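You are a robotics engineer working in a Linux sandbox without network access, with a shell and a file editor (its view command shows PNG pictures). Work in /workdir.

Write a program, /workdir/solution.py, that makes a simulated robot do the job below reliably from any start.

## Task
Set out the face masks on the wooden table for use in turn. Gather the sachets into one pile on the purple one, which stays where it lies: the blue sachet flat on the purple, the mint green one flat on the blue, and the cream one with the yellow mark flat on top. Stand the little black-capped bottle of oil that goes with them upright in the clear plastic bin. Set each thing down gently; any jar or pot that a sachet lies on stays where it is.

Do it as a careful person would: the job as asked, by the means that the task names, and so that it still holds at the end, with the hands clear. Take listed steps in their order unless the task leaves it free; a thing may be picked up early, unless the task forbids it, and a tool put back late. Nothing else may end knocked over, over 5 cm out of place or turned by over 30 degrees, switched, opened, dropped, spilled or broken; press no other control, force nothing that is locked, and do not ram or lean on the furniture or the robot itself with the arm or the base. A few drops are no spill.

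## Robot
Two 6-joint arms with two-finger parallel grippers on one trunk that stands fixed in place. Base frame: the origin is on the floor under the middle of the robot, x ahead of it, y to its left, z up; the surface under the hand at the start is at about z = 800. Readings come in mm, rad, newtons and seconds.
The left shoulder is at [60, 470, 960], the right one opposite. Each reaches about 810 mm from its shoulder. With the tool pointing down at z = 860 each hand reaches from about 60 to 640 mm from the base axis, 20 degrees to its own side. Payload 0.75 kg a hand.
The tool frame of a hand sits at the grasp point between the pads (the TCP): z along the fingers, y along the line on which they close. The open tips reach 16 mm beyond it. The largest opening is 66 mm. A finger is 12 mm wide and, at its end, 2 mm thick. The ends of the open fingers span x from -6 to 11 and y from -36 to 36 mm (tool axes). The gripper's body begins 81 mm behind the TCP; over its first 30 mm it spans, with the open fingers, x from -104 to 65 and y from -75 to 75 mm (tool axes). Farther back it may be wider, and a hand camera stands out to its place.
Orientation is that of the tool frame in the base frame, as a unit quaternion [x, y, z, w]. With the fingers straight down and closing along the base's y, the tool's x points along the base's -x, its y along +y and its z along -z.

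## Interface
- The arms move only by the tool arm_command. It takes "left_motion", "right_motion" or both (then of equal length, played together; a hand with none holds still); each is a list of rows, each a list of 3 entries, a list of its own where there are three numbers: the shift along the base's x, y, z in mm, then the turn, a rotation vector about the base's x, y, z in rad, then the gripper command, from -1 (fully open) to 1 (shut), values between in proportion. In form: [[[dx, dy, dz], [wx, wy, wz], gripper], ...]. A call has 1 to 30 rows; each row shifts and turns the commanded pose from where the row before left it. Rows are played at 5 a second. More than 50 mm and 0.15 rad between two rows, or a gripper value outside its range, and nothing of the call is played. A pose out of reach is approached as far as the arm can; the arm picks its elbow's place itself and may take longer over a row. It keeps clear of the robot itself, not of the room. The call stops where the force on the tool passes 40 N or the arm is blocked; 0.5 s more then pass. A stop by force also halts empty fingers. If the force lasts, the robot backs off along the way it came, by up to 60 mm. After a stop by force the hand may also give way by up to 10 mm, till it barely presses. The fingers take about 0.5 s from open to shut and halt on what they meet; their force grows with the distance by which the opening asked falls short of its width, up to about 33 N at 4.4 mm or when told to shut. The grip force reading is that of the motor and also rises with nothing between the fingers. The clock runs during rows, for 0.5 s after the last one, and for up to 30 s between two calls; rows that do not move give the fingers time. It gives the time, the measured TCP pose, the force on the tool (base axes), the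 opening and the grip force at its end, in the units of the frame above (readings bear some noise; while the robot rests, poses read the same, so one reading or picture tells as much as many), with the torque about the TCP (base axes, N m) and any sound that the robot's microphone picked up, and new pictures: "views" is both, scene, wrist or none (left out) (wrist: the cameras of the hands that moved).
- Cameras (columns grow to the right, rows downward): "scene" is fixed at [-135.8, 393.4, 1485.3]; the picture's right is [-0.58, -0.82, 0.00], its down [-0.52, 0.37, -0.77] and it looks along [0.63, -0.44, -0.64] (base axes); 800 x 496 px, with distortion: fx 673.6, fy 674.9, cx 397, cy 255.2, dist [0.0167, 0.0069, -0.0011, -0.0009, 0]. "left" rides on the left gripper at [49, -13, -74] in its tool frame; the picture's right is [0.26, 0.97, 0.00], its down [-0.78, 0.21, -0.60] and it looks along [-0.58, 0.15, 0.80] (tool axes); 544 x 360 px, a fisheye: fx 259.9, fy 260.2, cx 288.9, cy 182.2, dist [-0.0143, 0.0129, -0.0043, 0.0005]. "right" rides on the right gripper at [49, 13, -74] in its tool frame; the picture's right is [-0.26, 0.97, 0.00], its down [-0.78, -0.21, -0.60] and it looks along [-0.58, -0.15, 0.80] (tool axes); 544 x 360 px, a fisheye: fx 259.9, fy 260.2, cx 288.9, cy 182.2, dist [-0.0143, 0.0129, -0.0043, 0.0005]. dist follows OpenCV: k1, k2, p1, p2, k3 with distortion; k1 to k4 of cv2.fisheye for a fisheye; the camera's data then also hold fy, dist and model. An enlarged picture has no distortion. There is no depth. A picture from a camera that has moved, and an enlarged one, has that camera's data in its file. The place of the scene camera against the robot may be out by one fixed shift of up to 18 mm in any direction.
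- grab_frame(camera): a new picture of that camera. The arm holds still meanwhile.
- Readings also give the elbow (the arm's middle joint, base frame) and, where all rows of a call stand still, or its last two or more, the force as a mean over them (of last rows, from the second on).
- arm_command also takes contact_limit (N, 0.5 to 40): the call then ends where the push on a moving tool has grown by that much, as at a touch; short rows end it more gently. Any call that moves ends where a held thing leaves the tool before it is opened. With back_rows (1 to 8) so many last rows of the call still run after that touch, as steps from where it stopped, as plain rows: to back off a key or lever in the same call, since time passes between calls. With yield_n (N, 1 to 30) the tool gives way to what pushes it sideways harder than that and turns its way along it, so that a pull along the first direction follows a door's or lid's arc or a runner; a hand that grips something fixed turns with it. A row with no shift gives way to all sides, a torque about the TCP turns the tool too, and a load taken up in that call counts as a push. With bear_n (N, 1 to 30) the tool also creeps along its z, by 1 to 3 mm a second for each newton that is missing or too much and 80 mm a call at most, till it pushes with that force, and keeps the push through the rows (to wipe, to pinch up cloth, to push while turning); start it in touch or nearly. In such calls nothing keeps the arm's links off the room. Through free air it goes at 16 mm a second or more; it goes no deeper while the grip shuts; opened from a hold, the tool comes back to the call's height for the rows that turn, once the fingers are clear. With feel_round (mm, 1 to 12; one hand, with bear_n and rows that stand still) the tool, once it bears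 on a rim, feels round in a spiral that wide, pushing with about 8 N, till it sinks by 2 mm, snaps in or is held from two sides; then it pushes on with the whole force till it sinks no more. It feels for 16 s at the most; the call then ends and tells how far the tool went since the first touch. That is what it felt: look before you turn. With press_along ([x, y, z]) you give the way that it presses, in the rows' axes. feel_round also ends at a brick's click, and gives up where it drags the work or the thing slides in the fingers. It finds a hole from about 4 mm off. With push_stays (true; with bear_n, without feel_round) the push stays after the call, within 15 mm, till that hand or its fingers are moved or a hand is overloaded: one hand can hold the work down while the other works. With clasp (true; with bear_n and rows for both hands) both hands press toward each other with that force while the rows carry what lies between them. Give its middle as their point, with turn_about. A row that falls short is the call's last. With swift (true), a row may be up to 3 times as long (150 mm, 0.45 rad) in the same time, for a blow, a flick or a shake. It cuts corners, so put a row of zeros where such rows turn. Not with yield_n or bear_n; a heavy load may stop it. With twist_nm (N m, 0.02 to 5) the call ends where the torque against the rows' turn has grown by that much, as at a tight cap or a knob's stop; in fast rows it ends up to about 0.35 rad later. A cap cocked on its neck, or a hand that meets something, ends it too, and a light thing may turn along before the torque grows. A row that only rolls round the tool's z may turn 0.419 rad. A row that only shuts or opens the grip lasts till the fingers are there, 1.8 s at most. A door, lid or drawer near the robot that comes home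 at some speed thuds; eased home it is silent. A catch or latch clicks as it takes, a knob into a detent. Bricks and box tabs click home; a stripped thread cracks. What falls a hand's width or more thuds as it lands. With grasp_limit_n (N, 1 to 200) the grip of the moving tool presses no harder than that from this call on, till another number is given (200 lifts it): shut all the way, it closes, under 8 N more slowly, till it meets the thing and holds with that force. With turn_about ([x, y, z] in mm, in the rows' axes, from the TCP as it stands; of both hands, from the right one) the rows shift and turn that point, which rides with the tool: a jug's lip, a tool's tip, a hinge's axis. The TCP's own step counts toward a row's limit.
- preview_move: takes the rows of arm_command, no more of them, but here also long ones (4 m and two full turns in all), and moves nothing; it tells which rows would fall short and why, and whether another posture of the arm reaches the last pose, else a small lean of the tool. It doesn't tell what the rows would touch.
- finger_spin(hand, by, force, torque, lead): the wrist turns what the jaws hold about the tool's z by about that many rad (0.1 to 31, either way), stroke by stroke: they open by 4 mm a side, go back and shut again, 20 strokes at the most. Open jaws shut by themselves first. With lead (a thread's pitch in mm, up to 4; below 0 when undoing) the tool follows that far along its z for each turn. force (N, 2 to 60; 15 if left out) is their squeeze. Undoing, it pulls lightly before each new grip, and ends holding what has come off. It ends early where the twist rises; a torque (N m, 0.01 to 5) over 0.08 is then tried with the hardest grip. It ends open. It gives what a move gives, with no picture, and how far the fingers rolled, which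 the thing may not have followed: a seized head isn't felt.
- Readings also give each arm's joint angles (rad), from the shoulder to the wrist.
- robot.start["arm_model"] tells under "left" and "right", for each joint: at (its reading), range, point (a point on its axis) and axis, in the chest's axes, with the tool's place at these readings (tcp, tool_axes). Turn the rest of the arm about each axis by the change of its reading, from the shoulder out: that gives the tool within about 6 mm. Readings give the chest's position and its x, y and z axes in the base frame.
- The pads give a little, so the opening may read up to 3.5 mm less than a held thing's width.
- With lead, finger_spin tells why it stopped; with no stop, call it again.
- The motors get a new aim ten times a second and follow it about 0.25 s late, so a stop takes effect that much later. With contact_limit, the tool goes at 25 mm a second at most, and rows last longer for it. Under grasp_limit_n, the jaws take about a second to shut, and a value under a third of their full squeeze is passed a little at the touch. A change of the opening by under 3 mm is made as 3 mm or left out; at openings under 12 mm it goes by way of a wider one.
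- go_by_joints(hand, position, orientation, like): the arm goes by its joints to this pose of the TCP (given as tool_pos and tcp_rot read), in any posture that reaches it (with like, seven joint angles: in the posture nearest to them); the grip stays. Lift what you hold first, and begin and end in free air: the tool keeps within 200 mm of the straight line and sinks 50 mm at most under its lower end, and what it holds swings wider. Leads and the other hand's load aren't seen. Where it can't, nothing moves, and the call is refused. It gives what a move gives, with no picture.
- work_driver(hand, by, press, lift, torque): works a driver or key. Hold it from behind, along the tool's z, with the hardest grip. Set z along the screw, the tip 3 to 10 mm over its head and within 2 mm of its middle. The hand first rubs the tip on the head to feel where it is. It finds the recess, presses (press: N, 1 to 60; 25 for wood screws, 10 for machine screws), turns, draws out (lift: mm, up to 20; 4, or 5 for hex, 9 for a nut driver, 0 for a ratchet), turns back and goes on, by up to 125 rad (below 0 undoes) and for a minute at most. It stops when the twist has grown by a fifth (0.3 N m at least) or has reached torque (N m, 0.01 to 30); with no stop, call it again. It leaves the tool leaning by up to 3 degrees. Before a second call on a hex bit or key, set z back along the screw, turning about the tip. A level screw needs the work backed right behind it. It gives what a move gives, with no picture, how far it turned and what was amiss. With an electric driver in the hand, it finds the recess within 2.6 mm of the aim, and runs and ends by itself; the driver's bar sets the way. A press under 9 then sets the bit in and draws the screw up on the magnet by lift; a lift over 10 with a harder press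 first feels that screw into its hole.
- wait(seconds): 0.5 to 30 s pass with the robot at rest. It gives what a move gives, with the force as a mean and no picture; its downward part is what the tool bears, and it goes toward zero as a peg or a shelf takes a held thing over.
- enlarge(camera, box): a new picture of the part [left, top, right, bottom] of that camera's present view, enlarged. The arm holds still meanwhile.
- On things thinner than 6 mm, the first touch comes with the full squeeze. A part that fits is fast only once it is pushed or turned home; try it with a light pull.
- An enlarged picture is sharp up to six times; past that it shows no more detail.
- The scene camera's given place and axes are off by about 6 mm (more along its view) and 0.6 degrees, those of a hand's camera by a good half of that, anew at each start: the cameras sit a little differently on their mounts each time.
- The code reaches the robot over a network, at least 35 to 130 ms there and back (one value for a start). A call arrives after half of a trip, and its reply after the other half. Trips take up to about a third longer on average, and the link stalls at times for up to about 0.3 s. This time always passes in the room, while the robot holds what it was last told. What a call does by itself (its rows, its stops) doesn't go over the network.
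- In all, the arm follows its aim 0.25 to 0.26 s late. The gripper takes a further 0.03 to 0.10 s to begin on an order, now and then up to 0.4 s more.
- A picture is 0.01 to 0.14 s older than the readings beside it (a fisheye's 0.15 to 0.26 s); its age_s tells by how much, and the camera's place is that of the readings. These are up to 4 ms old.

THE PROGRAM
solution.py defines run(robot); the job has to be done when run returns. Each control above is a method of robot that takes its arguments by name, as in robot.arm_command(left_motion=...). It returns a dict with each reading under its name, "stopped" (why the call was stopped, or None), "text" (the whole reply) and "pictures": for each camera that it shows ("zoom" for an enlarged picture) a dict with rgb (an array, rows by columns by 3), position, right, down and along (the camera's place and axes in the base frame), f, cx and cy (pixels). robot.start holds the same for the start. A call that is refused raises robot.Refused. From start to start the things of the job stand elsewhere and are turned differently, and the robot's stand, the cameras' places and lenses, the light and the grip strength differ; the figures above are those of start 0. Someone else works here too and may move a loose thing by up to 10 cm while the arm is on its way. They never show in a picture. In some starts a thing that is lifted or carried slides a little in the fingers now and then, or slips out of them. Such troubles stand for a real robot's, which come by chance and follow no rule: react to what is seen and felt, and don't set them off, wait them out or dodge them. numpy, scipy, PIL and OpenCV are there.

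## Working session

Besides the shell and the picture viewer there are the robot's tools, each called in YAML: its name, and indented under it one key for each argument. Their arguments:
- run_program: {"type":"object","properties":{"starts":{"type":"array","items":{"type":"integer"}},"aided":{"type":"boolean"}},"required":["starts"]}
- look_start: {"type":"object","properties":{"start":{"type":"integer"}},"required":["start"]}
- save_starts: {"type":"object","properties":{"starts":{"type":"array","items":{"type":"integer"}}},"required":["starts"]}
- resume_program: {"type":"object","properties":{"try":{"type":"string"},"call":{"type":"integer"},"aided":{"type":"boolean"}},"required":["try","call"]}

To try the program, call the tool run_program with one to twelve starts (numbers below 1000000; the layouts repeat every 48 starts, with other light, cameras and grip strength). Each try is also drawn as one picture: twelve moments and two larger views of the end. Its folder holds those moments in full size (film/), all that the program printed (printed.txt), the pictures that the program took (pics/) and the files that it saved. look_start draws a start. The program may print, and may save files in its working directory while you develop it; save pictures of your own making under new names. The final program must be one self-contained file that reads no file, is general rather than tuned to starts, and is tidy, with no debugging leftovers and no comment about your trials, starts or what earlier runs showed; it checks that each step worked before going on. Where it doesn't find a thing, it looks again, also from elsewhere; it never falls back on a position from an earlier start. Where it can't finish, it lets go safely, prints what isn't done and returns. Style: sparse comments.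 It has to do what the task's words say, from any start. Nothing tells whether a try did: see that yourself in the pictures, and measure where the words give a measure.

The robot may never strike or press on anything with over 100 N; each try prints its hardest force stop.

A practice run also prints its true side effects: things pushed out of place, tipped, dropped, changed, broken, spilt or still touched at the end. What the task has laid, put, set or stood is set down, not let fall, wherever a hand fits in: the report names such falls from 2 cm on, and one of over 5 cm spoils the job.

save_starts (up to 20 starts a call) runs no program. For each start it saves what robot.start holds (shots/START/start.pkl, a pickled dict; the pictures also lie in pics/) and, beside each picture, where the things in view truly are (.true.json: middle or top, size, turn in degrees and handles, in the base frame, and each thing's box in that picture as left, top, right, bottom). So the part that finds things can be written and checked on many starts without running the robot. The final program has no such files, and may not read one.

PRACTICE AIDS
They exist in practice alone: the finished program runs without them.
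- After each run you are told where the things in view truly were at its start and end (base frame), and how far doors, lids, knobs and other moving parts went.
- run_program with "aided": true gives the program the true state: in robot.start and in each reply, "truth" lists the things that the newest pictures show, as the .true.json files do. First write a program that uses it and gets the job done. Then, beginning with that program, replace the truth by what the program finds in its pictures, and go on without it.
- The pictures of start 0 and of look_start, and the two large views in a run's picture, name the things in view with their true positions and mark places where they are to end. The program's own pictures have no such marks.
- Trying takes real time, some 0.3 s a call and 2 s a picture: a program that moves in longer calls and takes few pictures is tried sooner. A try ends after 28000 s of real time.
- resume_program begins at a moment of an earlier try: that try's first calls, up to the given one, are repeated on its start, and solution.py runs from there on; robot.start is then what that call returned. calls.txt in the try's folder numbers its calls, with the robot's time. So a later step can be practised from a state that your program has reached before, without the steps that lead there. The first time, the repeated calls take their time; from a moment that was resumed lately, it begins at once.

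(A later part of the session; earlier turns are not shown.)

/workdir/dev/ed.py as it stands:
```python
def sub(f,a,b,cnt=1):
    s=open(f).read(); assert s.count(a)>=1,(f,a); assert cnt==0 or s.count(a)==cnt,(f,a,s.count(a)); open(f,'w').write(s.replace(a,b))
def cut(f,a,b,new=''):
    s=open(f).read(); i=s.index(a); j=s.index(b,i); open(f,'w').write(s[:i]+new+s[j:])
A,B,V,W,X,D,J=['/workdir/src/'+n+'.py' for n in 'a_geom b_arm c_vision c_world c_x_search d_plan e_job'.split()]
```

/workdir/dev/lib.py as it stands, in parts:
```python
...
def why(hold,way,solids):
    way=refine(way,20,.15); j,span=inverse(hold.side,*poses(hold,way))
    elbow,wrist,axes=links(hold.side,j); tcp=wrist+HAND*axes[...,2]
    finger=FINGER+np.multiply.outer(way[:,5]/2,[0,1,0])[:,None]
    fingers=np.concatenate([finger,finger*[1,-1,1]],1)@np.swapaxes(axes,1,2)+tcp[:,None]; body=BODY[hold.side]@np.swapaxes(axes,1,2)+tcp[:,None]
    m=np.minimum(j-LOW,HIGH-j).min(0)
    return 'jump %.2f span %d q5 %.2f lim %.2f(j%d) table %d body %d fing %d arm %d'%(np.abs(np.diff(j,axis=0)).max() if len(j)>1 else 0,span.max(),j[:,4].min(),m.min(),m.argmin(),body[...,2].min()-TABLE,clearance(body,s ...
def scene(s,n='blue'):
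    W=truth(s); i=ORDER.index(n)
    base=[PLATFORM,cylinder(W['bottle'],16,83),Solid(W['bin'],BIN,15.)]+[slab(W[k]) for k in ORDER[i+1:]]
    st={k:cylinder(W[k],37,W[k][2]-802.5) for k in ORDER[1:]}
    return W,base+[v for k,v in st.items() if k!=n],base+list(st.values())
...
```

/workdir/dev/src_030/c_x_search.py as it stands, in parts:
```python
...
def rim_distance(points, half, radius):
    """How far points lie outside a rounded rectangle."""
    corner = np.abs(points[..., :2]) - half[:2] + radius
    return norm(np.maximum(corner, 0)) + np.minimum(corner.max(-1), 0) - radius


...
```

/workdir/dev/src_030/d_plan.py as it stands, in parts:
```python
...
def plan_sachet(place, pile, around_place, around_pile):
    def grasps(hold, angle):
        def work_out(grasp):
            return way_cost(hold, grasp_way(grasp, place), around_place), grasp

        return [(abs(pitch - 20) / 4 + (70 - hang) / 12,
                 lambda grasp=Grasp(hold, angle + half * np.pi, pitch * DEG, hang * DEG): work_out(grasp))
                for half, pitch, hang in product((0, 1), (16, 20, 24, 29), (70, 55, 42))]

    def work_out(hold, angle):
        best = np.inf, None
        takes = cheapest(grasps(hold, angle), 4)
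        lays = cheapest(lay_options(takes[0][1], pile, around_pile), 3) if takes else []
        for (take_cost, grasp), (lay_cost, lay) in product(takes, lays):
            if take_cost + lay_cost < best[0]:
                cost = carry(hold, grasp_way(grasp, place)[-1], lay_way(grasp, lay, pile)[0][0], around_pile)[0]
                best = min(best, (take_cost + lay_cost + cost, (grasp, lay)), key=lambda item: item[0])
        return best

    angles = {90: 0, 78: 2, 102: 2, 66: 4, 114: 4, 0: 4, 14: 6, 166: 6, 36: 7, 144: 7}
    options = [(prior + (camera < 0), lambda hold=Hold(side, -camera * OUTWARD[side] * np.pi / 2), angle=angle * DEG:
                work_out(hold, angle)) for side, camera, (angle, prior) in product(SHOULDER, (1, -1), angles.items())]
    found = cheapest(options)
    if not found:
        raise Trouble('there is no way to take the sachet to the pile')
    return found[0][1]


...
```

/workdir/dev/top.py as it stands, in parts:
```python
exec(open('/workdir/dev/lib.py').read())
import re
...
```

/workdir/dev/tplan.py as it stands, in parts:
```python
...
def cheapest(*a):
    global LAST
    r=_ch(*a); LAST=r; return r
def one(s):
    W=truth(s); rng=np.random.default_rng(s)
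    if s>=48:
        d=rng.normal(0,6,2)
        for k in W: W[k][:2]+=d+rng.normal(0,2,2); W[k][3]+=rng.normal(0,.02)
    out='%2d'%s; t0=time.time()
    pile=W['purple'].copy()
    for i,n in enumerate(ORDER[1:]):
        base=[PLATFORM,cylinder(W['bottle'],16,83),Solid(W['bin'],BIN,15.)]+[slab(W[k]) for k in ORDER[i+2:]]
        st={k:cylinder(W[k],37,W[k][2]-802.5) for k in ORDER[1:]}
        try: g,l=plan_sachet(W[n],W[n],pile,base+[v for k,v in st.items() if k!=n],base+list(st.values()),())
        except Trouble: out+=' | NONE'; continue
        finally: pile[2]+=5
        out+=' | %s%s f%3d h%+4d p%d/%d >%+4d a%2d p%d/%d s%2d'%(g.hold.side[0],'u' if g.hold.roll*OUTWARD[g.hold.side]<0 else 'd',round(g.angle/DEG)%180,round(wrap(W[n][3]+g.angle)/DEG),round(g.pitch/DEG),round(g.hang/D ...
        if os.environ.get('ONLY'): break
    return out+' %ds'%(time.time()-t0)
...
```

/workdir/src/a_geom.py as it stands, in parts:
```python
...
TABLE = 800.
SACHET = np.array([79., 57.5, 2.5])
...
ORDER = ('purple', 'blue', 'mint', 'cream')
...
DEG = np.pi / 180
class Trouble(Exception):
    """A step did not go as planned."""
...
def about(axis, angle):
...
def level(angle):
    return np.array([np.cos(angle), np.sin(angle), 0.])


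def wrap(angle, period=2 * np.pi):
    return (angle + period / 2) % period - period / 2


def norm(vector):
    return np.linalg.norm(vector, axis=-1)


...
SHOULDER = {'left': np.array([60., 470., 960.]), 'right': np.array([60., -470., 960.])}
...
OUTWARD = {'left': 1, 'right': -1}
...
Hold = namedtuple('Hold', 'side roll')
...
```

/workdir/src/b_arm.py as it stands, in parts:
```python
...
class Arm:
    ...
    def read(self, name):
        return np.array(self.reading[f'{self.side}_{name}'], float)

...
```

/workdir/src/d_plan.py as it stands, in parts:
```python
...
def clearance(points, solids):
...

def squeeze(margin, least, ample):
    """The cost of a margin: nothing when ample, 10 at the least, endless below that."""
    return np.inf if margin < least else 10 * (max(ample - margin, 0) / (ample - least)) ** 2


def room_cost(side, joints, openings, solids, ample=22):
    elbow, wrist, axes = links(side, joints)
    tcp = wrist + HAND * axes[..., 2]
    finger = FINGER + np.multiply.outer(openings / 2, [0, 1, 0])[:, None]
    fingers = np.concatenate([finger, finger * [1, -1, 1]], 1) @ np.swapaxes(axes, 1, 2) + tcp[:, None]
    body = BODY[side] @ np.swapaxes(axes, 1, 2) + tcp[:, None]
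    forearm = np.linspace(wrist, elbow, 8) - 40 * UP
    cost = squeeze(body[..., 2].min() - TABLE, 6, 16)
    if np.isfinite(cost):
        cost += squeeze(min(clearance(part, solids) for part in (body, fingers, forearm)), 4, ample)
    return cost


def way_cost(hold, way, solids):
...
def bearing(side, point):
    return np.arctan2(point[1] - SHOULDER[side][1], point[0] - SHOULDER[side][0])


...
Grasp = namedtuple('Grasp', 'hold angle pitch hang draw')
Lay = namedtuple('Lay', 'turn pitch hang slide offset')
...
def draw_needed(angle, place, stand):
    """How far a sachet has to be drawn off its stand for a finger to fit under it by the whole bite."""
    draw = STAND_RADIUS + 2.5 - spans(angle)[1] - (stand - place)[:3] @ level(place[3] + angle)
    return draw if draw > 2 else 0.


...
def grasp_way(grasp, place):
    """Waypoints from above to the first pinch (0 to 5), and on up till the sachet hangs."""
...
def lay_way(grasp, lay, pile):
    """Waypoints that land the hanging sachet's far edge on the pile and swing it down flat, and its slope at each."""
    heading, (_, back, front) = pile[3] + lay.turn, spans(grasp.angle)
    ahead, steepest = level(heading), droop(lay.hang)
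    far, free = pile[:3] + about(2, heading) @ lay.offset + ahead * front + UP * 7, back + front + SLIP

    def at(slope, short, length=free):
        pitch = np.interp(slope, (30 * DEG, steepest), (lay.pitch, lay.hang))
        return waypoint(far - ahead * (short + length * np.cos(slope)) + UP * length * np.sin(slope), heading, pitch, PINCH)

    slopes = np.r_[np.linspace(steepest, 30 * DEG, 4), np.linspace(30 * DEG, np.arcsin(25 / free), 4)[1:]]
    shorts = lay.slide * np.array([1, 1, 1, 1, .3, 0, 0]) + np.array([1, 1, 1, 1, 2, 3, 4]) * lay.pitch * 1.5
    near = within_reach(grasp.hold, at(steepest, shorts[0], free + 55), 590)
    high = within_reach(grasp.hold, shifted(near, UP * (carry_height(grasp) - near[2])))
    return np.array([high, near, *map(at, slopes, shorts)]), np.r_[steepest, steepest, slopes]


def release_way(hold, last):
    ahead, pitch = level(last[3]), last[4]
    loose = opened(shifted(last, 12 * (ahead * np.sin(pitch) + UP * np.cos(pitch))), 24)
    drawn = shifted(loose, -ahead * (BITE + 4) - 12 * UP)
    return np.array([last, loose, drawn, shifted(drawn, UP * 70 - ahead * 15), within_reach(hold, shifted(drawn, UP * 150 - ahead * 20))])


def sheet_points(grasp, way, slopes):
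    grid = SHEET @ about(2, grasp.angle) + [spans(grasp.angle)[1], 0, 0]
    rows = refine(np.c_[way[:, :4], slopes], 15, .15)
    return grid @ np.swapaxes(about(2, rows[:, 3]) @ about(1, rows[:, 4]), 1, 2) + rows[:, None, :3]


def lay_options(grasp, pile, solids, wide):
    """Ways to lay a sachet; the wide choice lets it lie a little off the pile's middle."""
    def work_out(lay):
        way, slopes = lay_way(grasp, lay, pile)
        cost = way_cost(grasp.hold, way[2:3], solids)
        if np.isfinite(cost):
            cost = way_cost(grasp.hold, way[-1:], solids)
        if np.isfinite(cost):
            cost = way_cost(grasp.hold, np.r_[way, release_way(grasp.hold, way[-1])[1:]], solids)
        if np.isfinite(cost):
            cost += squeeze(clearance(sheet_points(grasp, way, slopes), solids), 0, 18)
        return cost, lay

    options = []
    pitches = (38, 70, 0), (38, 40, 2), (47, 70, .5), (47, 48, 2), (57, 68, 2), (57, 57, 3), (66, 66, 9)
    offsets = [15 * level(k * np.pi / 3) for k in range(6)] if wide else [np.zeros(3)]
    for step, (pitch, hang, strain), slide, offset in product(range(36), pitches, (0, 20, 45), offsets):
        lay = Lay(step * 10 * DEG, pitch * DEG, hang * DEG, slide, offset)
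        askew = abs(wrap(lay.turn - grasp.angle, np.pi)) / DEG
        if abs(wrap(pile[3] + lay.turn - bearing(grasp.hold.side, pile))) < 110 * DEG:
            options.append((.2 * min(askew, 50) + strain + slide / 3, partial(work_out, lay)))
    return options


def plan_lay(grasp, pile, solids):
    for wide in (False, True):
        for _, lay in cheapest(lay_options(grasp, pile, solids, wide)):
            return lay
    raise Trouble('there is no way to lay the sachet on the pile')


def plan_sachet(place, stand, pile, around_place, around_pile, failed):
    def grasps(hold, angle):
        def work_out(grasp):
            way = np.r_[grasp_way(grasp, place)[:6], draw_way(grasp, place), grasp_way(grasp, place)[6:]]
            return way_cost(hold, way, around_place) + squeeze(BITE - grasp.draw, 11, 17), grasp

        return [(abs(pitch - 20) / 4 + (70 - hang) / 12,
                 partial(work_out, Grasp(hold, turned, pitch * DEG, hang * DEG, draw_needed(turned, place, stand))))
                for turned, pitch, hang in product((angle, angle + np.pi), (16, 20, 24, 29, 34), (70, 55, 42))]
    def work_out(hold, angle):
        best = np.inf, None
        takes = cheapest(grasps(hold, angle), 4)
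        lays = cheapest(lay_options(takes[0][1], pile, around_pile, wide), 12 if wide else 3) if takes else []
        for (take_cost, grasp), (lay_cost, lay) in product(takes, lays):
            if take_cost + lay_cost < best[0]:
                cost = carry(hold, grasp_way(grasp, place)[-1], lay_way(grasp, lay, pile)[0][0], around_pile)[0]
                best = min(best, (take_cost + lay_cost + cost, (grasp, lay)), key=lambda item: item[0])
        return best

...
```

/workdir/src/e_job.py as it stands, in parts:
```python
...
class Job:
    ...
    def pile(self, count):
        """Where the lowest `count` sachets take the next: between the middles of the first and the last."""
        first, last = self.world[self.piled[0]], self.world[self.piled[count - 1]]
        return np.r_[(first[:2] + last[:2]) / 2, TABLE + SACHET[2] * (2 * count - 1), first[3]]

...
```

View /workdir/view/a.png

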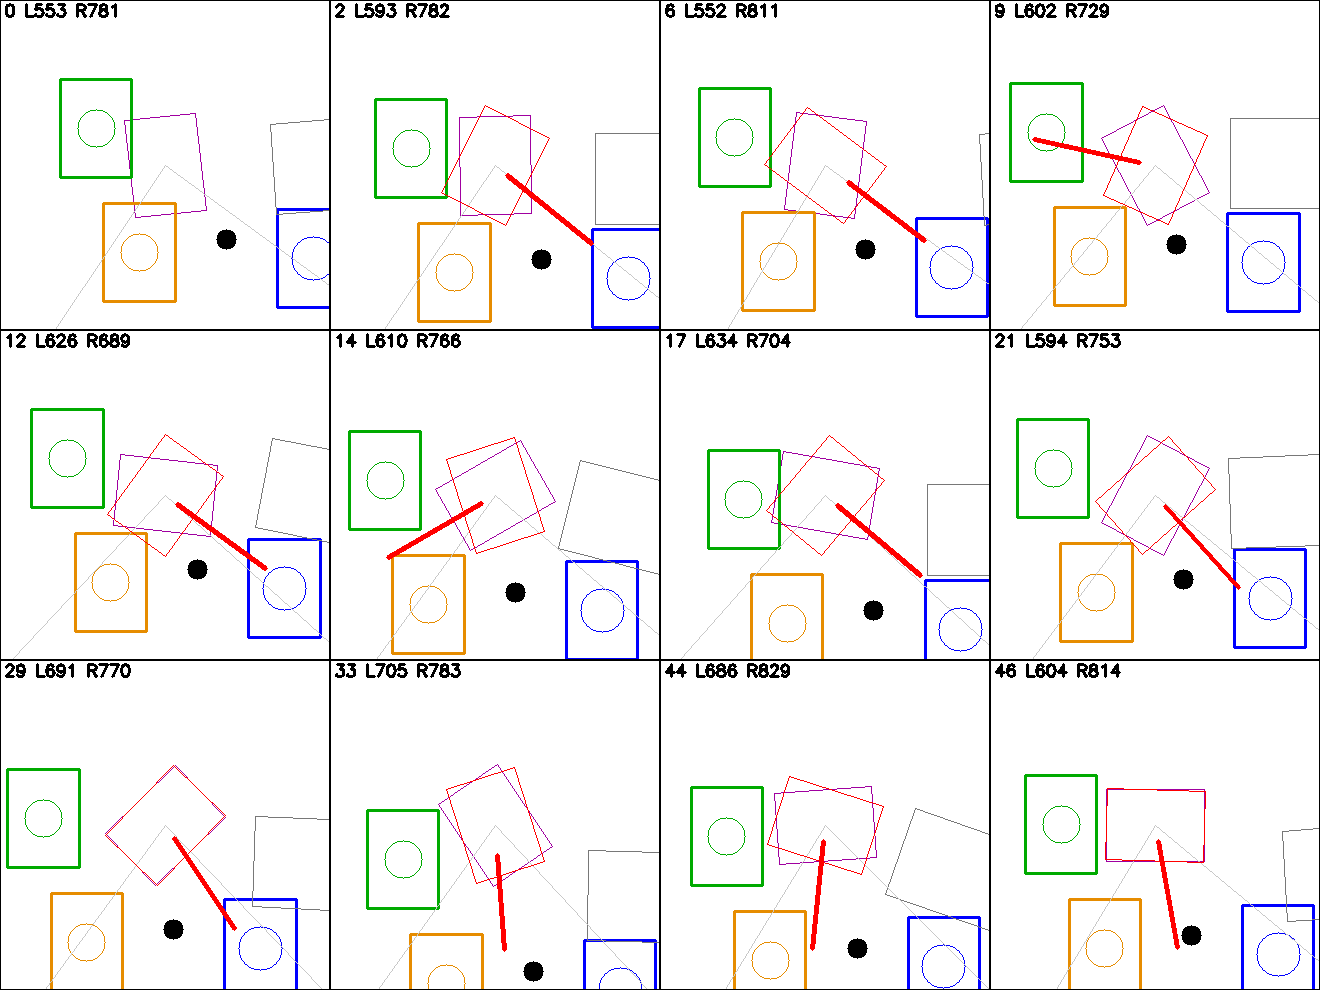

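```bash
cd /workdir; export OMP_NUM_THREADS=1 OPENBLAS_NUM_THREADS=1; python - <<'E'
exec(open('dev/ed.py').read())
sub(D,"pile[:3] + about(2, heading) @ lay.offset + ahead","pile[:3] + lay.offset + ahead")
cut(D,'def lay_options(','def plan_sachet(','''def leeway(side, pile, solids):
    """Small shifts of a lay, away from what hems the pile in or towards the arm, and their costs."""
    ways = np.array([level(k * np.pi / 8) for k in range(16)])
    room = [clearance(np.r_[pile[:2], TABLE + 50] + 60 * ways + 20 * way, solids) for way in ways]
    away = ways[np.argmax(room)]
    return [(np.zeros(3), 0), (12 * away, 3), (23 * away, 12), (-13 * level(bearing(side, pile)), 4)]


def lay_options(grasp, pile, solids):
    def work_out(lay):
        way, slopes = lay_way(grasp, lay, pile)
        cost = way_cost(grasp.hold, way[-1:], solids)
        if np.isfinite(cost):
            cost = way_cost(grasp.hold, way[2:3], solids)
        if np.isfinite(cost):
            cost = squeeze(clearance(sheet_points(grasp, way, slopes), solids), 0, 18)
        if np.isfinite(cost):
            cost += way_cost(grasp.hold, np.r_[way, release_way(grasp.hold, way[-1])[1:]], solids)
        return cost, lay

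    options, side = [], grasp.hold.side
    pitches = (38, 70, 0), (38, 40, 2), (47, 70, .5), (47, 48, 2), (57, 68, 2), (57, 57, 3), (66, 66, 7)
    for aside, (pitch, hang, strain), slide, (offset, shift_cost) in product(
            range(-100, 101, 10), pitches, (0, 20, 45), leeway(side, pile, solids)):
        lay = Lay(bearing(side, pile) + aside * DEG - pile[3], pitch * DEG, hang * DEG, slide, offset)
        askew = abs(wrap(lay.turn - grasp.angle, np.pi)) / DEG
        options.append((.12 * min(askew, 50) + strain + slide / 4.5 + shift_cost, partial(work_out, lay)))
    return options


def plan_lay(grasp, pile, solids):
    found = cheapest(lay_options(grasp, pile, solids))
    if not found:
        raise Trouble('there is no way to lay the sachet on the pile')
    return found[0][1]


''')
sub(D,"cheapest(lay_options(takes[0][1], pile, around_pile, wide), 12 if wide else 3)","cheapest(lay_options(takes[0][1], pile, around_pile), 4)")
sub(D,"""    for wide in (False, True):
        for _, plan in cheapest(options):
            return plan
    raise Trouble('there is no way to take the sachet to the pile')""","""    found = cheapest(options)
    if not found:
        raise Trouble('there is no way to take the sachet to the pile')
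    return found[0][1]""")
sub('dev/tplan.py',"'W'*int(norm(l.offset)>0)","' o%d'%round(norm(l.offset))*int(norm(l.offset)>0)")
sub('dev/spy.py',"'W'*int(norm(l.offset)>0)","' o%d'%round(norm(l.offset))*int(norm(l.offset)>0)")
E
time python dev/tplan.py 0 2 6 9 12 14 17 21 29 33 44 46
```

```text
 0 | NONE | lu f114 h -66 p20/70 > -64 a 4 p47/48 s 0 c31 o23 | lu f102 h -78 p20/70 > -74 a 2 p38/70 s 0 c4 29s
 2 | lu f102 h -78 p20/70 >  +6 a83 p66/66 s 0 c34 o12 | lu f114 h -66 p20/70 > -64 a 1 p47/48 s 0 c9 o12 | lu f102 h -78 p20/70 > -64 a13 p47/48 s 0 c5 25s
 6 | ld f  0 h  +0 p20/70 > +39 a46 p57/57 s 0 c28 o12 | lu f114 h -66 p20/70 > -71 a 2 p38/40 s 0 c12 o12 | lu f 90 h -90 p20/70 > -71 a26 p38/70 s 0 c3 28s
 9 | lu f102 h -78 p20/70 >  -9 a41 p57/57 s 0 c23 o12 | lu f 78 h-102 p34/70 > -79 a 5 p47/48 s 0 c10 | lu f 90 h -90 p20/70 > -69 a 7 p38/40 s 0 c3 24s
12 | lu f102 h -78 p20/70 >  -3 a 9 p57/57 s 0 c26 o12 | lu f 90 h -90 p20/70 >  -3 a 3 p57/57 s 0 c16 o12 | lu f 90 h -90 p20/70 > -13 a 7 p57/57 s 0 c4 26s
14 | lu f102 h -78 p20/70 >  -6 a48 p57/57 s 0 c18 | lu f 90 h -90 p20/70 > -76 a74 p57/57 s 0 c10 | lu f 90 h -90 p20/70 > -66 a84 p38/40 s 0 c8 22s
17 | ru f 90 h +90 p20/70 > +38 a48 p47/48 s20 c21 o12 | lu f 90 h -90 p20/70 > -11 a 1 p57/57 s 0 c9 | lu f 90 h -90 p20/70 > -11 a 1 p57/57 s 0 c4 24s
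21 | ru f 90 h +90 p20/70 > +41 a21 p38/40 s20 c31 o12 | lu f 90 h -90 p20/70 > -97 a21 p57/57 s 0 c11 o12 | lu f 90 h -90 p20/70 > -97 a21 p57/57 s 0 c5 24s
29 | ru f 78 h +78 p20/70 > +34 a 2 p38/40 s45 c32 | lu f102 h -78 p20/70 > -66 a58 p38/40 s 0 c12 | lu f 90 h -90 p20/70 > -66 a70 p38/40 s 0 c8 20s
33 | ld f166 h -14 p20/70 >  +5 a15 p38/40 s20 c27 | lu f 90 h -90 p20/70 > -35 a21 p47/48 s 0 c12 | lu f 90 h -90 p20/70 > -25 a31 p47/48 s 0 c9 23s
44 | lu f102 h -78 p20/70 >  -1 a17 p47/48 s20 c23 o12 | lu f102 h -78 p20/70 > -51 a67 p47/48 s 0 c16 | lu f 90 h -90 p20/70 > -11 a15 p47/48 s 0 c4 17s
46 | lu f102 h -78 p20/70 >  -1 a13 p57/57 s 0 c19 o12 | lu f 90 h -90 p20/70 > -11 a11 p66/66 s 0 c9 | lu f 90 h -90 p20/70 >  -1 a 1 p57/57 s 0 c3 19s
real	2m28.171s
user	4m44.972s
sys	0m0.103s
```

```bash
cd /workdir; export OMP_NUM_THREADS=1 OPENBLAS_NUM_THREADS=1; cat > dev/whyplan.py <<'E'
exec(open('/workdir/dev/lib.py').read())
s,n=int(sys.argv[1]),sys.argv[2]
W,a,b=scene(s,n); pile=W['purple']+[0,0,5*(ORDER.index(n)-1),0]
print([np.round(o) for o,c in leeway('left',pile,b)])
_sq=squeeze
def soft(m,l,am): return 10*(max(am-m,0)/(am-l))**2 if m>l-(am-l) else np.inf
for side,cam in product(SHOULDER,(1,-1)):
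  hold=Hold(side,-cam*OUTWARD[side]*np.pi/2)
  for ang in (90,78,102,66,114,0,14,166,36,144):
    opts=[]; squeeze=_sq
    for t,p,h in product((ang*DEG,ang*DEG+np.pi),(16,20,24,29),(70,55,42)):
        g=Grasp(hold,t,p*DEG,h*DEG,draw_needed(t,W[n],W[n])); opts.append((way_cost(hold,grasp_way(g,W[n]),a),g))
    c,g=min(opts,key=lambda o:o[0])
    if not np.isfinite(c): continue
    squeeze=soft; R=cheapest(lay_options(g,pile,b),2)
    print(side,cam,ang,'take %.1f'%c)
    for c,l in R:
        way,sl=lay_way(g,l,pile); print('    c%d h%d p%d/%d s%d o%d'%(c,wrap(pile[3]+l.turn)/DEG,l.pitch/DEG,l.hang/DEG,l.slide,norm(l.offset)),why(hold,np.r_[way,release_way(hold,way[-1])[1:]],b),'sheet %d'%clearance(sheet_points(g,way,sl),b))
E
python dev/whyplan.py 0 blue | cut -c1-150
```

```text
[array([0., 0., 0.]), array([  5., -11.,   0.]), array([  9., -21.,   0.]), array([-11.,   7.,  -0.])]
left 1 102 take 1.4
    c54 h-63 p57/68 s0 o0 jump 0.13 span 575 q5 0.55 lim 0.55(j4) table 62 body 20 fing -5 arm 50 sheet -12
    c55 h-63 p57/57 s0 o0 jump 0.09 span 527 q5 0.55 lim 0.55(j4) table 62 body 20 fing -5 arm 50 sheet -12
left -1 0 take 0.0
    c40 h16 p47/48 s0 o12 jump 0.06 span 542 q5 0.90 lim 0.60(j1) table 44 body 9 fing 1 arm 50 sheet -7
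    c41 h16 p57/57 s0 o12 jump 0.08 span 571 q5 0.90 lim 0.61(j1) table 62 body 9 fing 1 arm 50 sheet -7
left -1 166 take 0.0
    c48 h16 p47/48 s0 o12 jump 0.06 span 550 q5 0.90 lim 0.60(j1) table 44 body 9 fing 1 arm 50 sheet -12
    c49 h16 p57/57 s0 o12 jump 0.07 span 575 q5 0.90 lim 0.61(j1) table 62 body 9 fing 1 arm 50 sheet -12
left -1 144 take 0.0
    c48 h16 p47/48 s0 o12 jump 0.07 span 558 q5 0.91 lim 0.62(j1) table 44 body 9 fing 4 arm 50 sheet -12
    c49 h16 p38/40 s0 o12 jump 0.06 span 533 q5 0.97 lim 0.58(j1) table 27 body 4 fing 4 arm 50 sheet -12
right 1 90 take 0.0
    c72 h53 p38/40 s45 o12 jump 0.20 span 586 q5 0.23 lim 0.13(j1) table 27 body 4 fing 7 arm 31 sheet -12
    c78 h53 p38/40 s45 o23 jump 0.19 span 580 q5 0.21 lim 0.16(j1) table 27 body 4 fing 15 arm 29 sheet -12
right 1 78 take 0.0
    c69 h53 p38/40 s45 o12 jump 0.20 span 584 q5 0.22 lim 0.14(j1) table 27 body 4 fing 7 arm 30 sheet -12
    c76 h53 p38/40 s45 o23 jump 0.18 span 578 q5 0.20 lim 0.17(j1) table 27 body 4 fing 13 arm 29 sheet -11
right 1 102 take 0.0
    c71 h53 p38/40 s45 o12 jump 0.20 span 584 q5 0.22 lim 0.14(j1) table 27 body 4 fing 7 arm 30 sheet -12
    c77 h53 p38/40 s45 o23 jump 0.18 span 578 q5 0.20 lim 0.17(j1) table 27 body 4 fing 13 arm 29 sheet -11
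right 1 66 take 1.4
    c69 h53 p38/40 s45 o12 jump 0.19 span 587 q5 0.21 lim 0.17(j1) table 27 body 4 fing 7 arm 29 sheet -12
    c75 h53 p38/40 s45 o23 jump 0.17 span 582 q5 0.19 lim 0.19(j4) table 27 body 4 fing 10 arm 29 sheet -11
right -1 0 take 0.0
    c67 h63 p38/40 s45 o0 jump 0.20 span 588 q5 0.28 lim 0.20(j1) table 27 body -5 fing 6 arm 29 sheet -6
    c79 h43 p38/40 s45 o23 jump 0.22 span 575 q5 0.23 lim 0.23(j4) table 27 body -4 fing -9 arm 31 sheet -1
right -1 14 take 0.0
    c77 h63 p38/40 s45 o0 jump 0.19 span 593 q5 0.28 lim 0.21(j1) table 27 body -5 fing 4 arm 29 sheet -10
    c82 h53 p38/40 s45 o0 jump 0.16 span 589 q5 0.16 lim 0.16(j4) table 27 body -3 fing -4 arm 29 sheet -10
right -1 166 take 0.0
    c70 h63 p38/40 s45 o0 jump 0.19 span 593 q5 0.28 lim 0.21(j1) table 27 body -5 fing 4 arm 29 sheet -5
    c75 h53 p38/40 s45 o0 jump 0.16 span 589 q5 0.16 lim 0.16(j4) table 27 body -3 fing -4 arm 29 sheet -4
right -1 36 take 0.8
    c79 h33 p38/40 s45 o13 jump 0.15 span 590 q5 0.46 lim 0.27(j1) table 27 body -5 fing -9 arm 50 sheet -12
    c83 h33 p38/40 s45 o23 jump 0.16 span 589 q5 0.43 lim 0.27(j1) table 27 body -10 fing -7 arm 50 sheet -8
right -1 144 take 1.2
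    c77 h33 p38/40 s45 o23 jump 0.16 span 589 q5 0.43 lim 0.27(j1) table 27 body -10 fing -7 arm 50 sheet 0
    c77 h33 p38/40 s45 o12 jump 0.16 span 596 q5 0.45 lim 0.22(j1) table 27 body -11 fing -13 arm 50 sheet 0
```

```bash
cd /workdir; export OMP_NUM_THREADS=1 OPENBLAS_NUM_THREADS=1; python - <<'E'
exec(open('dev/ed.py').read())
sub(D,"+ 60 * ways + 20 * way, solids)","+ 42 * ways + 20 * way, solids)")
E
python dev/whyplan.py 0 blue | cut -c1-150 | head -14 &  python dev/whyplan.py 0 mint > view/t.txt; wait; head -14 view/t.txt | cut -c1-150
```

```text
[array([0., 0., 0.]), array([  5., -11.,   0.]), array([  9., -21.,   0.]), array([-11.,   7.,  -0.])]
left 1 102 take 1.4
    c54 h-63 p57/68 s0 o0 jump 0.13 span 575 q5 0.55 lim 0.55(j4) table 62 body 20 fing -5 arm 50 sheet -12
    c55 h-63 p57/57 s0 o0 jump 0.09 span 527 q5 0.55 lim 0.55(j4) table 62 body 20 fing -5 arm 50 sheet -12
left -1 0 take 0.0
    c40 h16 p47/48 s0 o12 jump 0.06 span 542 q5 0.90 lim 0.60(j1) table 44 body 9 fing 1 arm 50 sheet -7
    c41 h16 p57/57 s0 o12 jump 0.08 span 571 q5 0.90 lim 0.61(j1) table 62 body 9 fing 1 arm 50 sheet -7
left -1 166 take 0.0
    c48 h16 p47/48 s0 o12 jump 0.06 span 550 q5 0.90 lim 0.60(j1) table 44 body 9 fing 1 arm 50 sheet -12
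    c49 h16 p57/57 s0 o12 jump 0.07 span 575 q5 0.90 lim 0.61(j1) table 62 body 9 fing 1 arm 50 sheet -12
left -1 144 take 0.0
    c48 h16 p47/48 s0 o12 jump 0.07 span 558 q5 0.91 lim 0.62(j1) table 44 body 9 fing 4 arm 50 sheet -12
    c49 h16 p38/40 s0 o12 jump 0.06 span 533 q5 0.97 lim 0.58(j1) table 27 body 4 fing 4 arm 50 sheet -12
right 1 90 take 0.0
[array([0., 0., 0.]), array([12.,  0.,  0.]), array([23.,  0.,  0.]), array([-11.,   7.,  -0.])]
left 1 90 take 0.0
    c32 h-83 p47/70 s0 o0 jump 0.14 span 575 q5 0.87 lim 0.53(j1) table 49 body 22 fing 11 arm 50 sheet -12
    c32 h-83 p57/68 s0 o0 jump 0.08 span 574 q5 0.87 lim 0.55(j1) table 67 body 31 fing 12 arm 50 sheet -12
left 1 78 take 2.1
    c32 h-73 p47/70 s0 o12 jump 0.19 span 580 q5 0.71 lim 0.47(j1) table 49 body 32 fing 16 arm 50 sheet -10
    c33 h-73 p57/68 s0 o12 jump 0.13 span 575 q5 0.74 lim 0.50(j1) table 67 body 38 fing 20 arm 50 sheet -10
left 1 102 take 0.0
    c28 h-73 p47/70 s0 o12 jump 0.19 span 580 q5 0.71 lim 0.47(j1) table 49 body 32 fing 16 arm 50 sheet -9
    c29 h-73 p57/68 s0 o12 jump 0.13 span 575 q5 0.74 lim 0.50(j1) table 67 body 38 fing 20 arm 50 sheet -9
left 1 114 take 0.0
    c26 h-73 p47/48 s0 o12 jump 0.07 span 522 q5 0.72 lim 0.67(j1) table 49 body 34 fing 17 arm 50 sheet -7
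    c27 h-63 p47/48 s0 o23 jump 0.09 span 515 q5 0.56 lim 0.56(j4) table 49 body 21 fing 10 arm 50 sheet 1
left 1 144 take 1.8
```

```bash
cd /workdir; export OMP_NUM_THREADS=1 OPENBLAS_NUM_THREADS=1; cat > dev/brute.py <<'E'
exec(open('/workdir/dev/lib.py').read())
s,n=int(sys.argv[1]),sys.argv[2]; pre=float(sys.argv[3])
_t=truth
def truth(s):
    W=_t(s); W['mint'][1]+=pre*(n=='blue'); return W
W,a,b=scene(s,n); pile=W['purple']+[0,0,5*(ORDER.index(n)-1),0]
leeway=lambda *a:[(r*level(k*DEG),r/4) for r in (12,18,24) for k in range(-90,31,20)]+[(np.zeros(3),0)]
for side,cam in product(['left'],(1,-1)):
  hold=Hold(side,-cam*OUTWARD[side]*np.pi/2)
  for ang in (90,78,102,66,114,0,14,166,36,144):
    opts=[]
    for t,p,h in product((ang*DEG,ang*DEG+np.pi),(16,20,24,29),(70,55,42)):
        g=Grasp(hold,t,p*DEG,h*DEG,draw_needed(t,W[n],W[n])); opts.append((way_cost(hold,grasp_way(g,W[n]),a),g))
    c,g=min(opts,key=lambda o:o[0])
    if not np.isfinite(c): continue
    R=cheapest(lay_options(g,pile,b),3)
    print(side,cam,ang,'take %.1f'%c)
    for c,l in R:
        way,sl=lay_way(g,l,pile); print('    c%d h%d p%d/%d s%d'%(c,wrap(pile[3]+l.turn)/DEG,l.pitch/DEG,l.hang/DEG,l.slide),np.round(l.offset[:2]),why(hold,np.r_[way,release_way(hold,way[-1])[1:]],b)[10:],'sheet %d'%clearance(sheet_points(g,way,sl),b))
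E
python dev/brute.py 0 blue 0 | cut -c1-150 &  python dev/brute.py 0 blue 15 > view/t.txt; wait; cat view/t.txt | cut -c1-150
```

```text
left 1 102 take 1.4
left -1 0 take 0.0
    c50 h46 p66/66 s45 [ 21. -12.] span 593 q5 1.41 lim 0.27(j1) table 78 body 7 fing 5 arm 50 sheet 0
left -1 166 take 0.0
left -1 144 take 0.0
left 1 102 take 1.4
left -1 0 take 0.0
    c48 h46 p66/66 s45 [ 21. -12.] span 593 q5 1.41 lim 0.27(j1) table 78 body 7 fing 5 arm 50 sheet 2
left -1 166 take 0.0
left -1 144 take 0.0
```

```bash
cd /workdir; export OMP_NUM_THREADS=1 OPENBLAS_NUM_THREADS=1; cat > dev/brute2.py <<'E'
exec(open('/workdir/dev/lib.py').read())
s,n=0,'blue'; pre=np.array(eval(sys.argv[1]))
_t=truth
def truth(s):
    W=_t(s); W['mint'][1]+=pre[0]; W['cream'][:2]+=pre[1:]; return W
W,a,b=scene(s,n); pile=W['purple']
hold=Hold('left',np.pi/2); R=[]
for ang in (0,166,14):
  g=Grasp(hold,ang*DEG,20*DEG,70*DEG,0)
  for h,(p,hg),o in product(range(-10,50,5),((38,40),(47,48),(57,57),(66,66)),[np.zeros(3)]+[r*level(k*DEG) for r in (12,18,24) for k in range(-80,21,20)]):
    l=Lay(h*DEG-pile[3],p*DEG,hg*DEG,0,o); way,sl=lay_way(g,l,pile); sh=clearance(sheet_points(g,way,sl),b)
    if sh<-7: continue
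    t=why(hold,np.r_[way,release_way(hold,way[-1])[1:]],b); v=t.split(); R.append((min(sh+2,int(v[11]),int(v[13]))-norm(o)/4,ang,h,p,np.round(o[:2]),t[10:],round(sh)))
R.sort(key=lambda r:-r[0])
for r in R[:6]: print('%.1f'%r[0],*r[1:])
E
python dev/brute2.py 0,0,0 & python dev/brute2.py 15,-18,0 > view/t.txt; wait; cat view/t.txt;  python dev/brute2.py 15,0,15 > view/t.txt & python dev/brute2.py 0,-18,0; wait; cat view/t.txt
```

```text
-6.7 14 15 57 [23. -8.] span 575 q5 0.87 lim 0.57(j1) table 62 body 10 fing 1 arm 50 -3
-7.0 14 15 38 [23. -8.] span 530 q5 0.91 lim 0.56(j1) table 27 body -1 fing -1 arm 50 -1
-7.0 14 15 47 [23. -8.] span 556 q5 0.87 lim 0.59(j1) table 44 body 9 fing -1 arm 50 -2
-7.6 14 15 66 [23. -8.] span 590 q5 0.91 lim 0.42(j1) table 78 body 11 fing 0 arm 50 -4
-8.0 14 10 47 [ 18. -15.] span 549 q5 0.79 lim 0.63(j1) table 44 body 9 fing -2 arm 50 -4
-8.0 14 15 38 [17. -6.] span 526 q5 0.92 lim 0.57(j1) table 27 body -1 fing -3 arm 50 -6
0.5 14 15 66 [ 14. -12.] span 590 q5 0.91 lim 0.45(j1) table 78 body 11 fing 5 arm 50 6
-1.0 14 10 66 [ 12. -21.] span 590 q5 0.86 lim 0.44(j1) table 78 body 16 fing 5 arm 50 6
-1.5 14 15 57 [ 14. -12.] span 575 q5 0.88 lim 0.58(j1) table 62 body 9 fing 3 arm 50 7
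-1.9 14 20 66 [12.  0.] span 587 q5 0.96 lim 0.49(j1) table 78 body 8 fing 3 arm 50 -1
-2.0 14 15 57 [ 9. -8.] span 575 q5 0.87 lim 0.61(j1) table 62 body 14 fing 1 arm 50 2
-2.0 14 15 66 [ 9. -8.] span 587 q5 0.90 lim 0.49(j1) table 78 body 16 fing 1 arm 50 1
-1.0 14 10 66 [ 12. -21.] span 590 q5 0.86 lim 0.44(j1) table 78 body 16 fing 5 arm 50 6
-1.5 14 15 57 [ 14. -12.] span 575 q5 0.88 lim 0.58(j1) table 62 body 9 fing 3 arm 50 1
-2.3 14 15 57 [  6. -10.] span 575 q5 0.88 lim 0.61(j1) table 62 body 13 fing 1 arm 50 -1
-2.5 14 15 47 [  9. -16.] span 553 q5 0.89 lim 0.60(j1) table 44 body 7 fing 2 arm 50 3
-2.5 14 15 57 [  9. -16.] span 575 q5 0.89 lim 0.59(j1) table 62 body 7 fing 2 arm 50 2
-2.5 14 15 66 [  9. -16.] span 590 q5 0.92 lim 0.46(j1) table 78 body 10 fing 2 arm 50 1
-3.7 14 10 47 [23. -8.] span 546 q5 0.78 lim 0.63(j1) table 44 body 9 fing 3 arm 50 0
-4.3 14 15 47 [24.  0.] span 552 q5 0.85 lim 0.61(j1) table 44 body 9 fing 5 arm 50 0
-4.7 14 10 57 [23. -8.] span 575 q5 0.79 lim 0.59(j1) table 62 body 20 fing 5 arm 50 -1
-5.3 14 15 57 [24.  0.] span 575 q5 0.86 lim 0.58(j1) table 62 body 18 fing 5 arm 50 -1
-5.6 14 10 66 [23. -8.] span 590 q5 0.85 lim 0.44(j1) table 78 body 25 fing 7 arm 50 -2
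-5.7 14 15 47 [23. -8.] span 556 q5 0.87 lim 0.59(j1) table 44 body 9 fing 5 arm 50 -2
```

```bash
cd /workdir; export OMP_NUM_THREADS=1 OPENBLAS_NUM_THREADS=1; python - <<'E'
exec(open('dev/ed.py').read())
sub(D,'''def squeeze(margin, least, ample):
    """The cost of a margin: nothing when ample, 10 at the least, endless below that."""
    return np.inf if margin < least else 10 * (max(ample - margin, 0) / (ample - least)) ** 2''','''def squeeze(margin, least, ample, give=0.):
    """The cost of a margin: nothing when ample, 10 at the least, then steeply more for as far as things give."""
    return np.inf if margin < least - give else 10 * (max(ample - margin, 0) / (ample - least)) ** 2 + max(least - margin, 0)''')
sub(D,"""        cost += squeeze(min(clearance(part, solids) for part in (body, fingers, forearm)), 4, ample)""","""        cost += max(squeeze(clearance(part, solids), 4, ample, give) for part, give in ((body, 0), (forearm, 0), (fingers, 7)))""")
cut(D,'def leeway(','def plan_lay(','''def leeway(side, pile, solids):
    """Small shifts of a lay, away from what hems the pile in or towards the arm, and their costs."""
    angles = np.arange(16) * np.pi / 8
    ring = np.r_[pile[:2], TABLE + 50] + [42 * level(angle) for angle in angles]
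    away = angles[np.argmax([clearance(ring + 20 * level(angle), solids) for angle in angles])]
    shifts = [(0, 0), (12, away), (20, away), (20, away - .8), (20, away + .8), (-13, bearing(side, pile))]
    return [(length * level(angle), length ** 2 / 42) for length, angle in shifts]


def lay_options(grasp, pile, solids):
    def arc(lay):
        way, slopes = lay_way(grasp, lay, pile)
        cost = way_cost(grasp.hold, way[2:3], solids)
        if np.isfinite(cost):
            cost = squeeze(clearance(sheet_points(grasp, way, slopes), solids), 0, 18, 7)
        if np.isfinite(cost):
            cost += way_cost(grasp.hold, np.r_[way, release_way(grasp.hold, way[-1])[1:]], solids)
        return cost, lay

    def work_out(lay):
        found = []
        if np.isfinite(way_cost(grasp.hold, release_way(grasp.hold, lay_way(grasp, lay, pile)[0][-1])[:3], solids)):
            found = cheapest([(slide / 4.5 + 1.5 * (hang < 60 * DEG), partial(arc, lay._replace(hang=hang, slide=slide)))
                              for hang, slide in product({68 * DEG, lay.pitch + DEG}, (0, 20, 45))])
        return found[0] if found else (np.inf, None)

    options, side = [], grasp.hold.side
    for aside, (pitch, strain), (offset, shift_cost) in product(
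            range(-100, 101, 10), ((38, 0), (47, .5), (57, 2), (67, 7)), leeway(side, pile, solids)):
        lay = Lay(bearing(side, pile) + aside * DEG - pile[3], pitch * DEG, pitch * DEG, 0, offset)
        askew = abs(wrap(lay.turn - grasp.angle, np.pi)) / DEG
        options.append((.12 * min(askew, 50) + strain + shift_cost, partial(work_out, lay)))
    return options


''')
E
time python dev/tplan.py 0 2 6 9 12 14 17 21 29 33 44 46 48 96
```

```text
 0 | lu f102 h -78 p20/70 > +16 a88 p67/68 s45 c65 o20 | lu f102 h -78 p20/70 > -74 a 2 p57/68 s 0 c33 o20 | lu f102 h -78 p20/70 > -74 a 2 p38/68 s 0 c4 23s
 2 | ld f  0 h  +0 p20/70 >  +6 a 5 p47/48 s 0 c32 o12 | lu f114 h -66 p20/70 > -64 a 1 p57/58 s 0 c11 | lu f 90 h -90 p20/70 > -64 a25 p38/68 s 0 c4 22s
 6 | ld f  0 h  +0 p20/70 > +39 a46 p57/58 s 0 c28 o12 | lu f114 h -66 p20/70 > -71 a 2 p38/68 s 0 c12 o12 | lu f 90 h -90 p20/70 > -71 a26 p38/68 s 0 c3 25s
 9 | lu f102 h -78 p20/70 >  -9 a41 p57/58 s 0 c24 | lu f 78 h-102 p34/70 > -79 a 5 p47/48 s 0 c10 | lu f 90 h -90 p20/70 > -69 a 7 p38/39 s 0 c2 18s
12 | lu f102 h -78 p20/70 >  -3 a 9 p57/58 s20 c28 o12 | lu f 90 h -90 p20/70 >  -3 a 3 p57/58 s 0 c18 o12 | lu f 90 h -90 p20/70 > -13 a 7 p57/58 s 0 c5 17s
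14 | lu f102 h -78 p20/70 >  -6 a48 p57/58 s 0 c18 | lu f 90 h -90 p20/70 > -76 a74 p57/58 s 0 c10 | lu f 90 h -90 p20/70 > -66 a84 p38/39 s 0 c7 17s
17 | ru f 90 h +90 p20/70 > +38 a48 p47/48 s20 c22 o12 | lu f 90 h -90 p20/70 > -11 a 1 p57/58 s 0 c9 | lu f 90 h -90 p20/70 > -11 a 1 p57/58 s 0 c5 22s
21 | ld f  0 h  +0 p20/70 >  -7 a21 p47/48 s 0 c29 o20 | lu f102 h -78 p20/70 > -97 a 9 p57/58 s 0 c12 | lu f 90 h -90 p20/70 > -97 a21 p57/58 s 0 c6 18s
29 | lu f102 h -78 p20/70 >  -6 a62 p47/48 s20 c30 o20 | lu f102 h -78 p20/70 > -66 a58 p38/39 s 0 c12 | lu f 90 h -90 p20/70 > -66 a70 p38/39 s 0 c7 12s
33 | ld f166 h -14 p20/70 >  +5 a15 p38/39 s20 c26 | lu f 90 h -90 p20/70 > -35 a21 p47/48 s 0 c12 | lu f 90 h -90 p20/70 > -25 a31 p47/48 s 0 c9 15s
44 | lu f102 h -78 p20/70 >  -1 a17 p47/48 s20 c24 | lu f102 h -78 p20/70 > -51 a67 p47/48 s 0 c16 | lu f 90 h -90 p20/70 > -11 a15 p47/48 s 0 c4 12s
46 | lu f102 h -78 p20/70 >  -1 a13 p57/58 s 0 c21 o20 | lu f 90 h -90 p20/70 > -61 a61 p57/58 s 0 c10 | lu f 90 h -90 p20/70 >  -1 a 1 p57/58 s 0 c4 16s
48 | ld f166 h -14 p20/70 > +57 a64 p67/68 s45 c60 | lu f114 h -66 p20/70 > -73 a14 p47/48 s 0 c28 o20 | lu f102 h -79 p20/70 > -83 a12 p47/68 s 0 c6 28s
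96 | ld f166 h -14 p20/70 > +46 a54 p57/58 s45 c67 o20 | lu f114 h -66 p20/70 > -74 a14 p57/68 s 0 c39 o20 | lu f102 h -77 p20/70 > -74 a 2 p38/68 s 0 c3 21s
real	2m18.554s
user	4m30.342s
sys	0m0.134s
```

```bash
cd /workdir; export OMP_NUM_THREADS=1 OPENBLAS_NUM_THREADS=1; cat > dev/gaps.py <<'E'
exec(open('/workdir/dev/lib.py').read())
for s in range(48):
    W=truth(s); g=[float(rim_distance((W['purple']-W[k])[:3]@about(2,W[k][3]),SACHET,8)) for k in ORDER[1:]]
    if min(g)<100: print(s,np.round(g),round(norm((W['bottle']-W['purple'])[:2])))
E
python dev/gaps.py; sed 's/    pile=W\[.purple.\].copy()/    pile=W["purple"].copy(); W0={k:v.copy() for k,v in W.items()}\n    for k in ORDER[2:]:\n        if rim_distance((pile-W[k])[:3]@about(2,W[k][3]),SACHET,8)<92: d=(W[k]-pile)[:2]; W[k][:2]+=20*d\/norm(d)/; s/cylinder(W\[k\],37/cylinder(W0[k],37/; s/plan_sachet(W\[n\],W\[n\]/plan_sachet(W[n],W0[n]/' dev/tplan.py > dev/tplan_pre.py; python dev/tplan_pre.py 0 48 96 2 6 9 12 17
```

```text
0 [196.  54.  61.] 155
2 [190.  78.  94.] 169
4 [182. 100. 112.] 173
5 [195.  98. 130.] 192
6 [173.  88.  80.] 149
9 [143. 118.  87.] 131
12 [155. 100.  71.] 131
17 [214.  74. 128.] 202
21 [157. 108.  88.] 143
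22 [242.  90. 182.] 247
24 [212.  92. 145.] 210
33 [238.  92. 178.] 243
36 [248.  66. 166.] 241
39 [222.  84. 151.] 219
46 [194.  94. 123.] 187
 0 | ld f  0 h  +0 p20/70 > +16 a10 p47/48 s 0 c35 o20 | lu f102 h -78 p20/70 > -74 a 2 p38/68 s 0 c11 o12 | lu f102 h -78 p20/70 > -74 a 2 p38/68 s 0 c4 27s
48 | ld f  0 h  +0 p20/70 > +57 a50 p67/68 s20 c39 | lu f114 h -66 p20/70 > -73 a14 p38/68 s 0 c12 o12 | lu f102 h -79 p20/70 > -83 a12 p47/68 s 0 c6 32s
96 | ld f  0 h  +0 p20/70 > +56 a50 p57/68 s20 c40 | lu f102 h -78 p20/70 > -74 a 2 p38/68 s 0 c13 o12 | lu f102 h -77 p20/70 > -74 a 2 p38/68 s 0 c4 25s
 2 | ld f  0 h  +0 p20/70 >  +6 a 5 p57/58 s 0 c31 o12 | lu f114 h -66 p20/70 > -64 a 1 p57/58 s 0 c11 | lu f 90 h -90 p20/70 > -64 a25 p38/68 s 0 c4 21s
 6 | lu f102 h -78 p20/70 > -51 a34 p67/68 s 0 c20 o12 | lu f114 h -66 p20/70 > -71 a 2 p38/68 s 0 c4 | lu f 90 h -90 p20/70 > -71 a26 p38/68 s 0 c3 18s
 9 | lu f102 h -78 p20/70 >  -9 a41 p57/58 s 0 c16 | lu f 90 h -90 p20/70 > -79 a17 p38/39 s 0 c3 | lu f 90 h -90 p20/70 > -69 a 7 p38/39 s 0 c2 12s
12 | ru f 90 h +90 p20/70 > +58 a64 p47/48 s 0 c17 | lu f 90 h -90 p20/70 >  -3 a 3 p57/58 s 0 c9 | lu f 90 h -90 p20/70 > -13 a 7 p57/58 s 0 c5 17s
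17 | ru f 90 h +90 p20/70 > +38 a48 p47/48 s 0 c18 o13 | lu f 90 h -90 p20/70 > -11 a 1 p57/58 s 0 c9 | lu f 90 h -90 p20/70 > -11 a 1 p57/58 s 0 c5 25s
```

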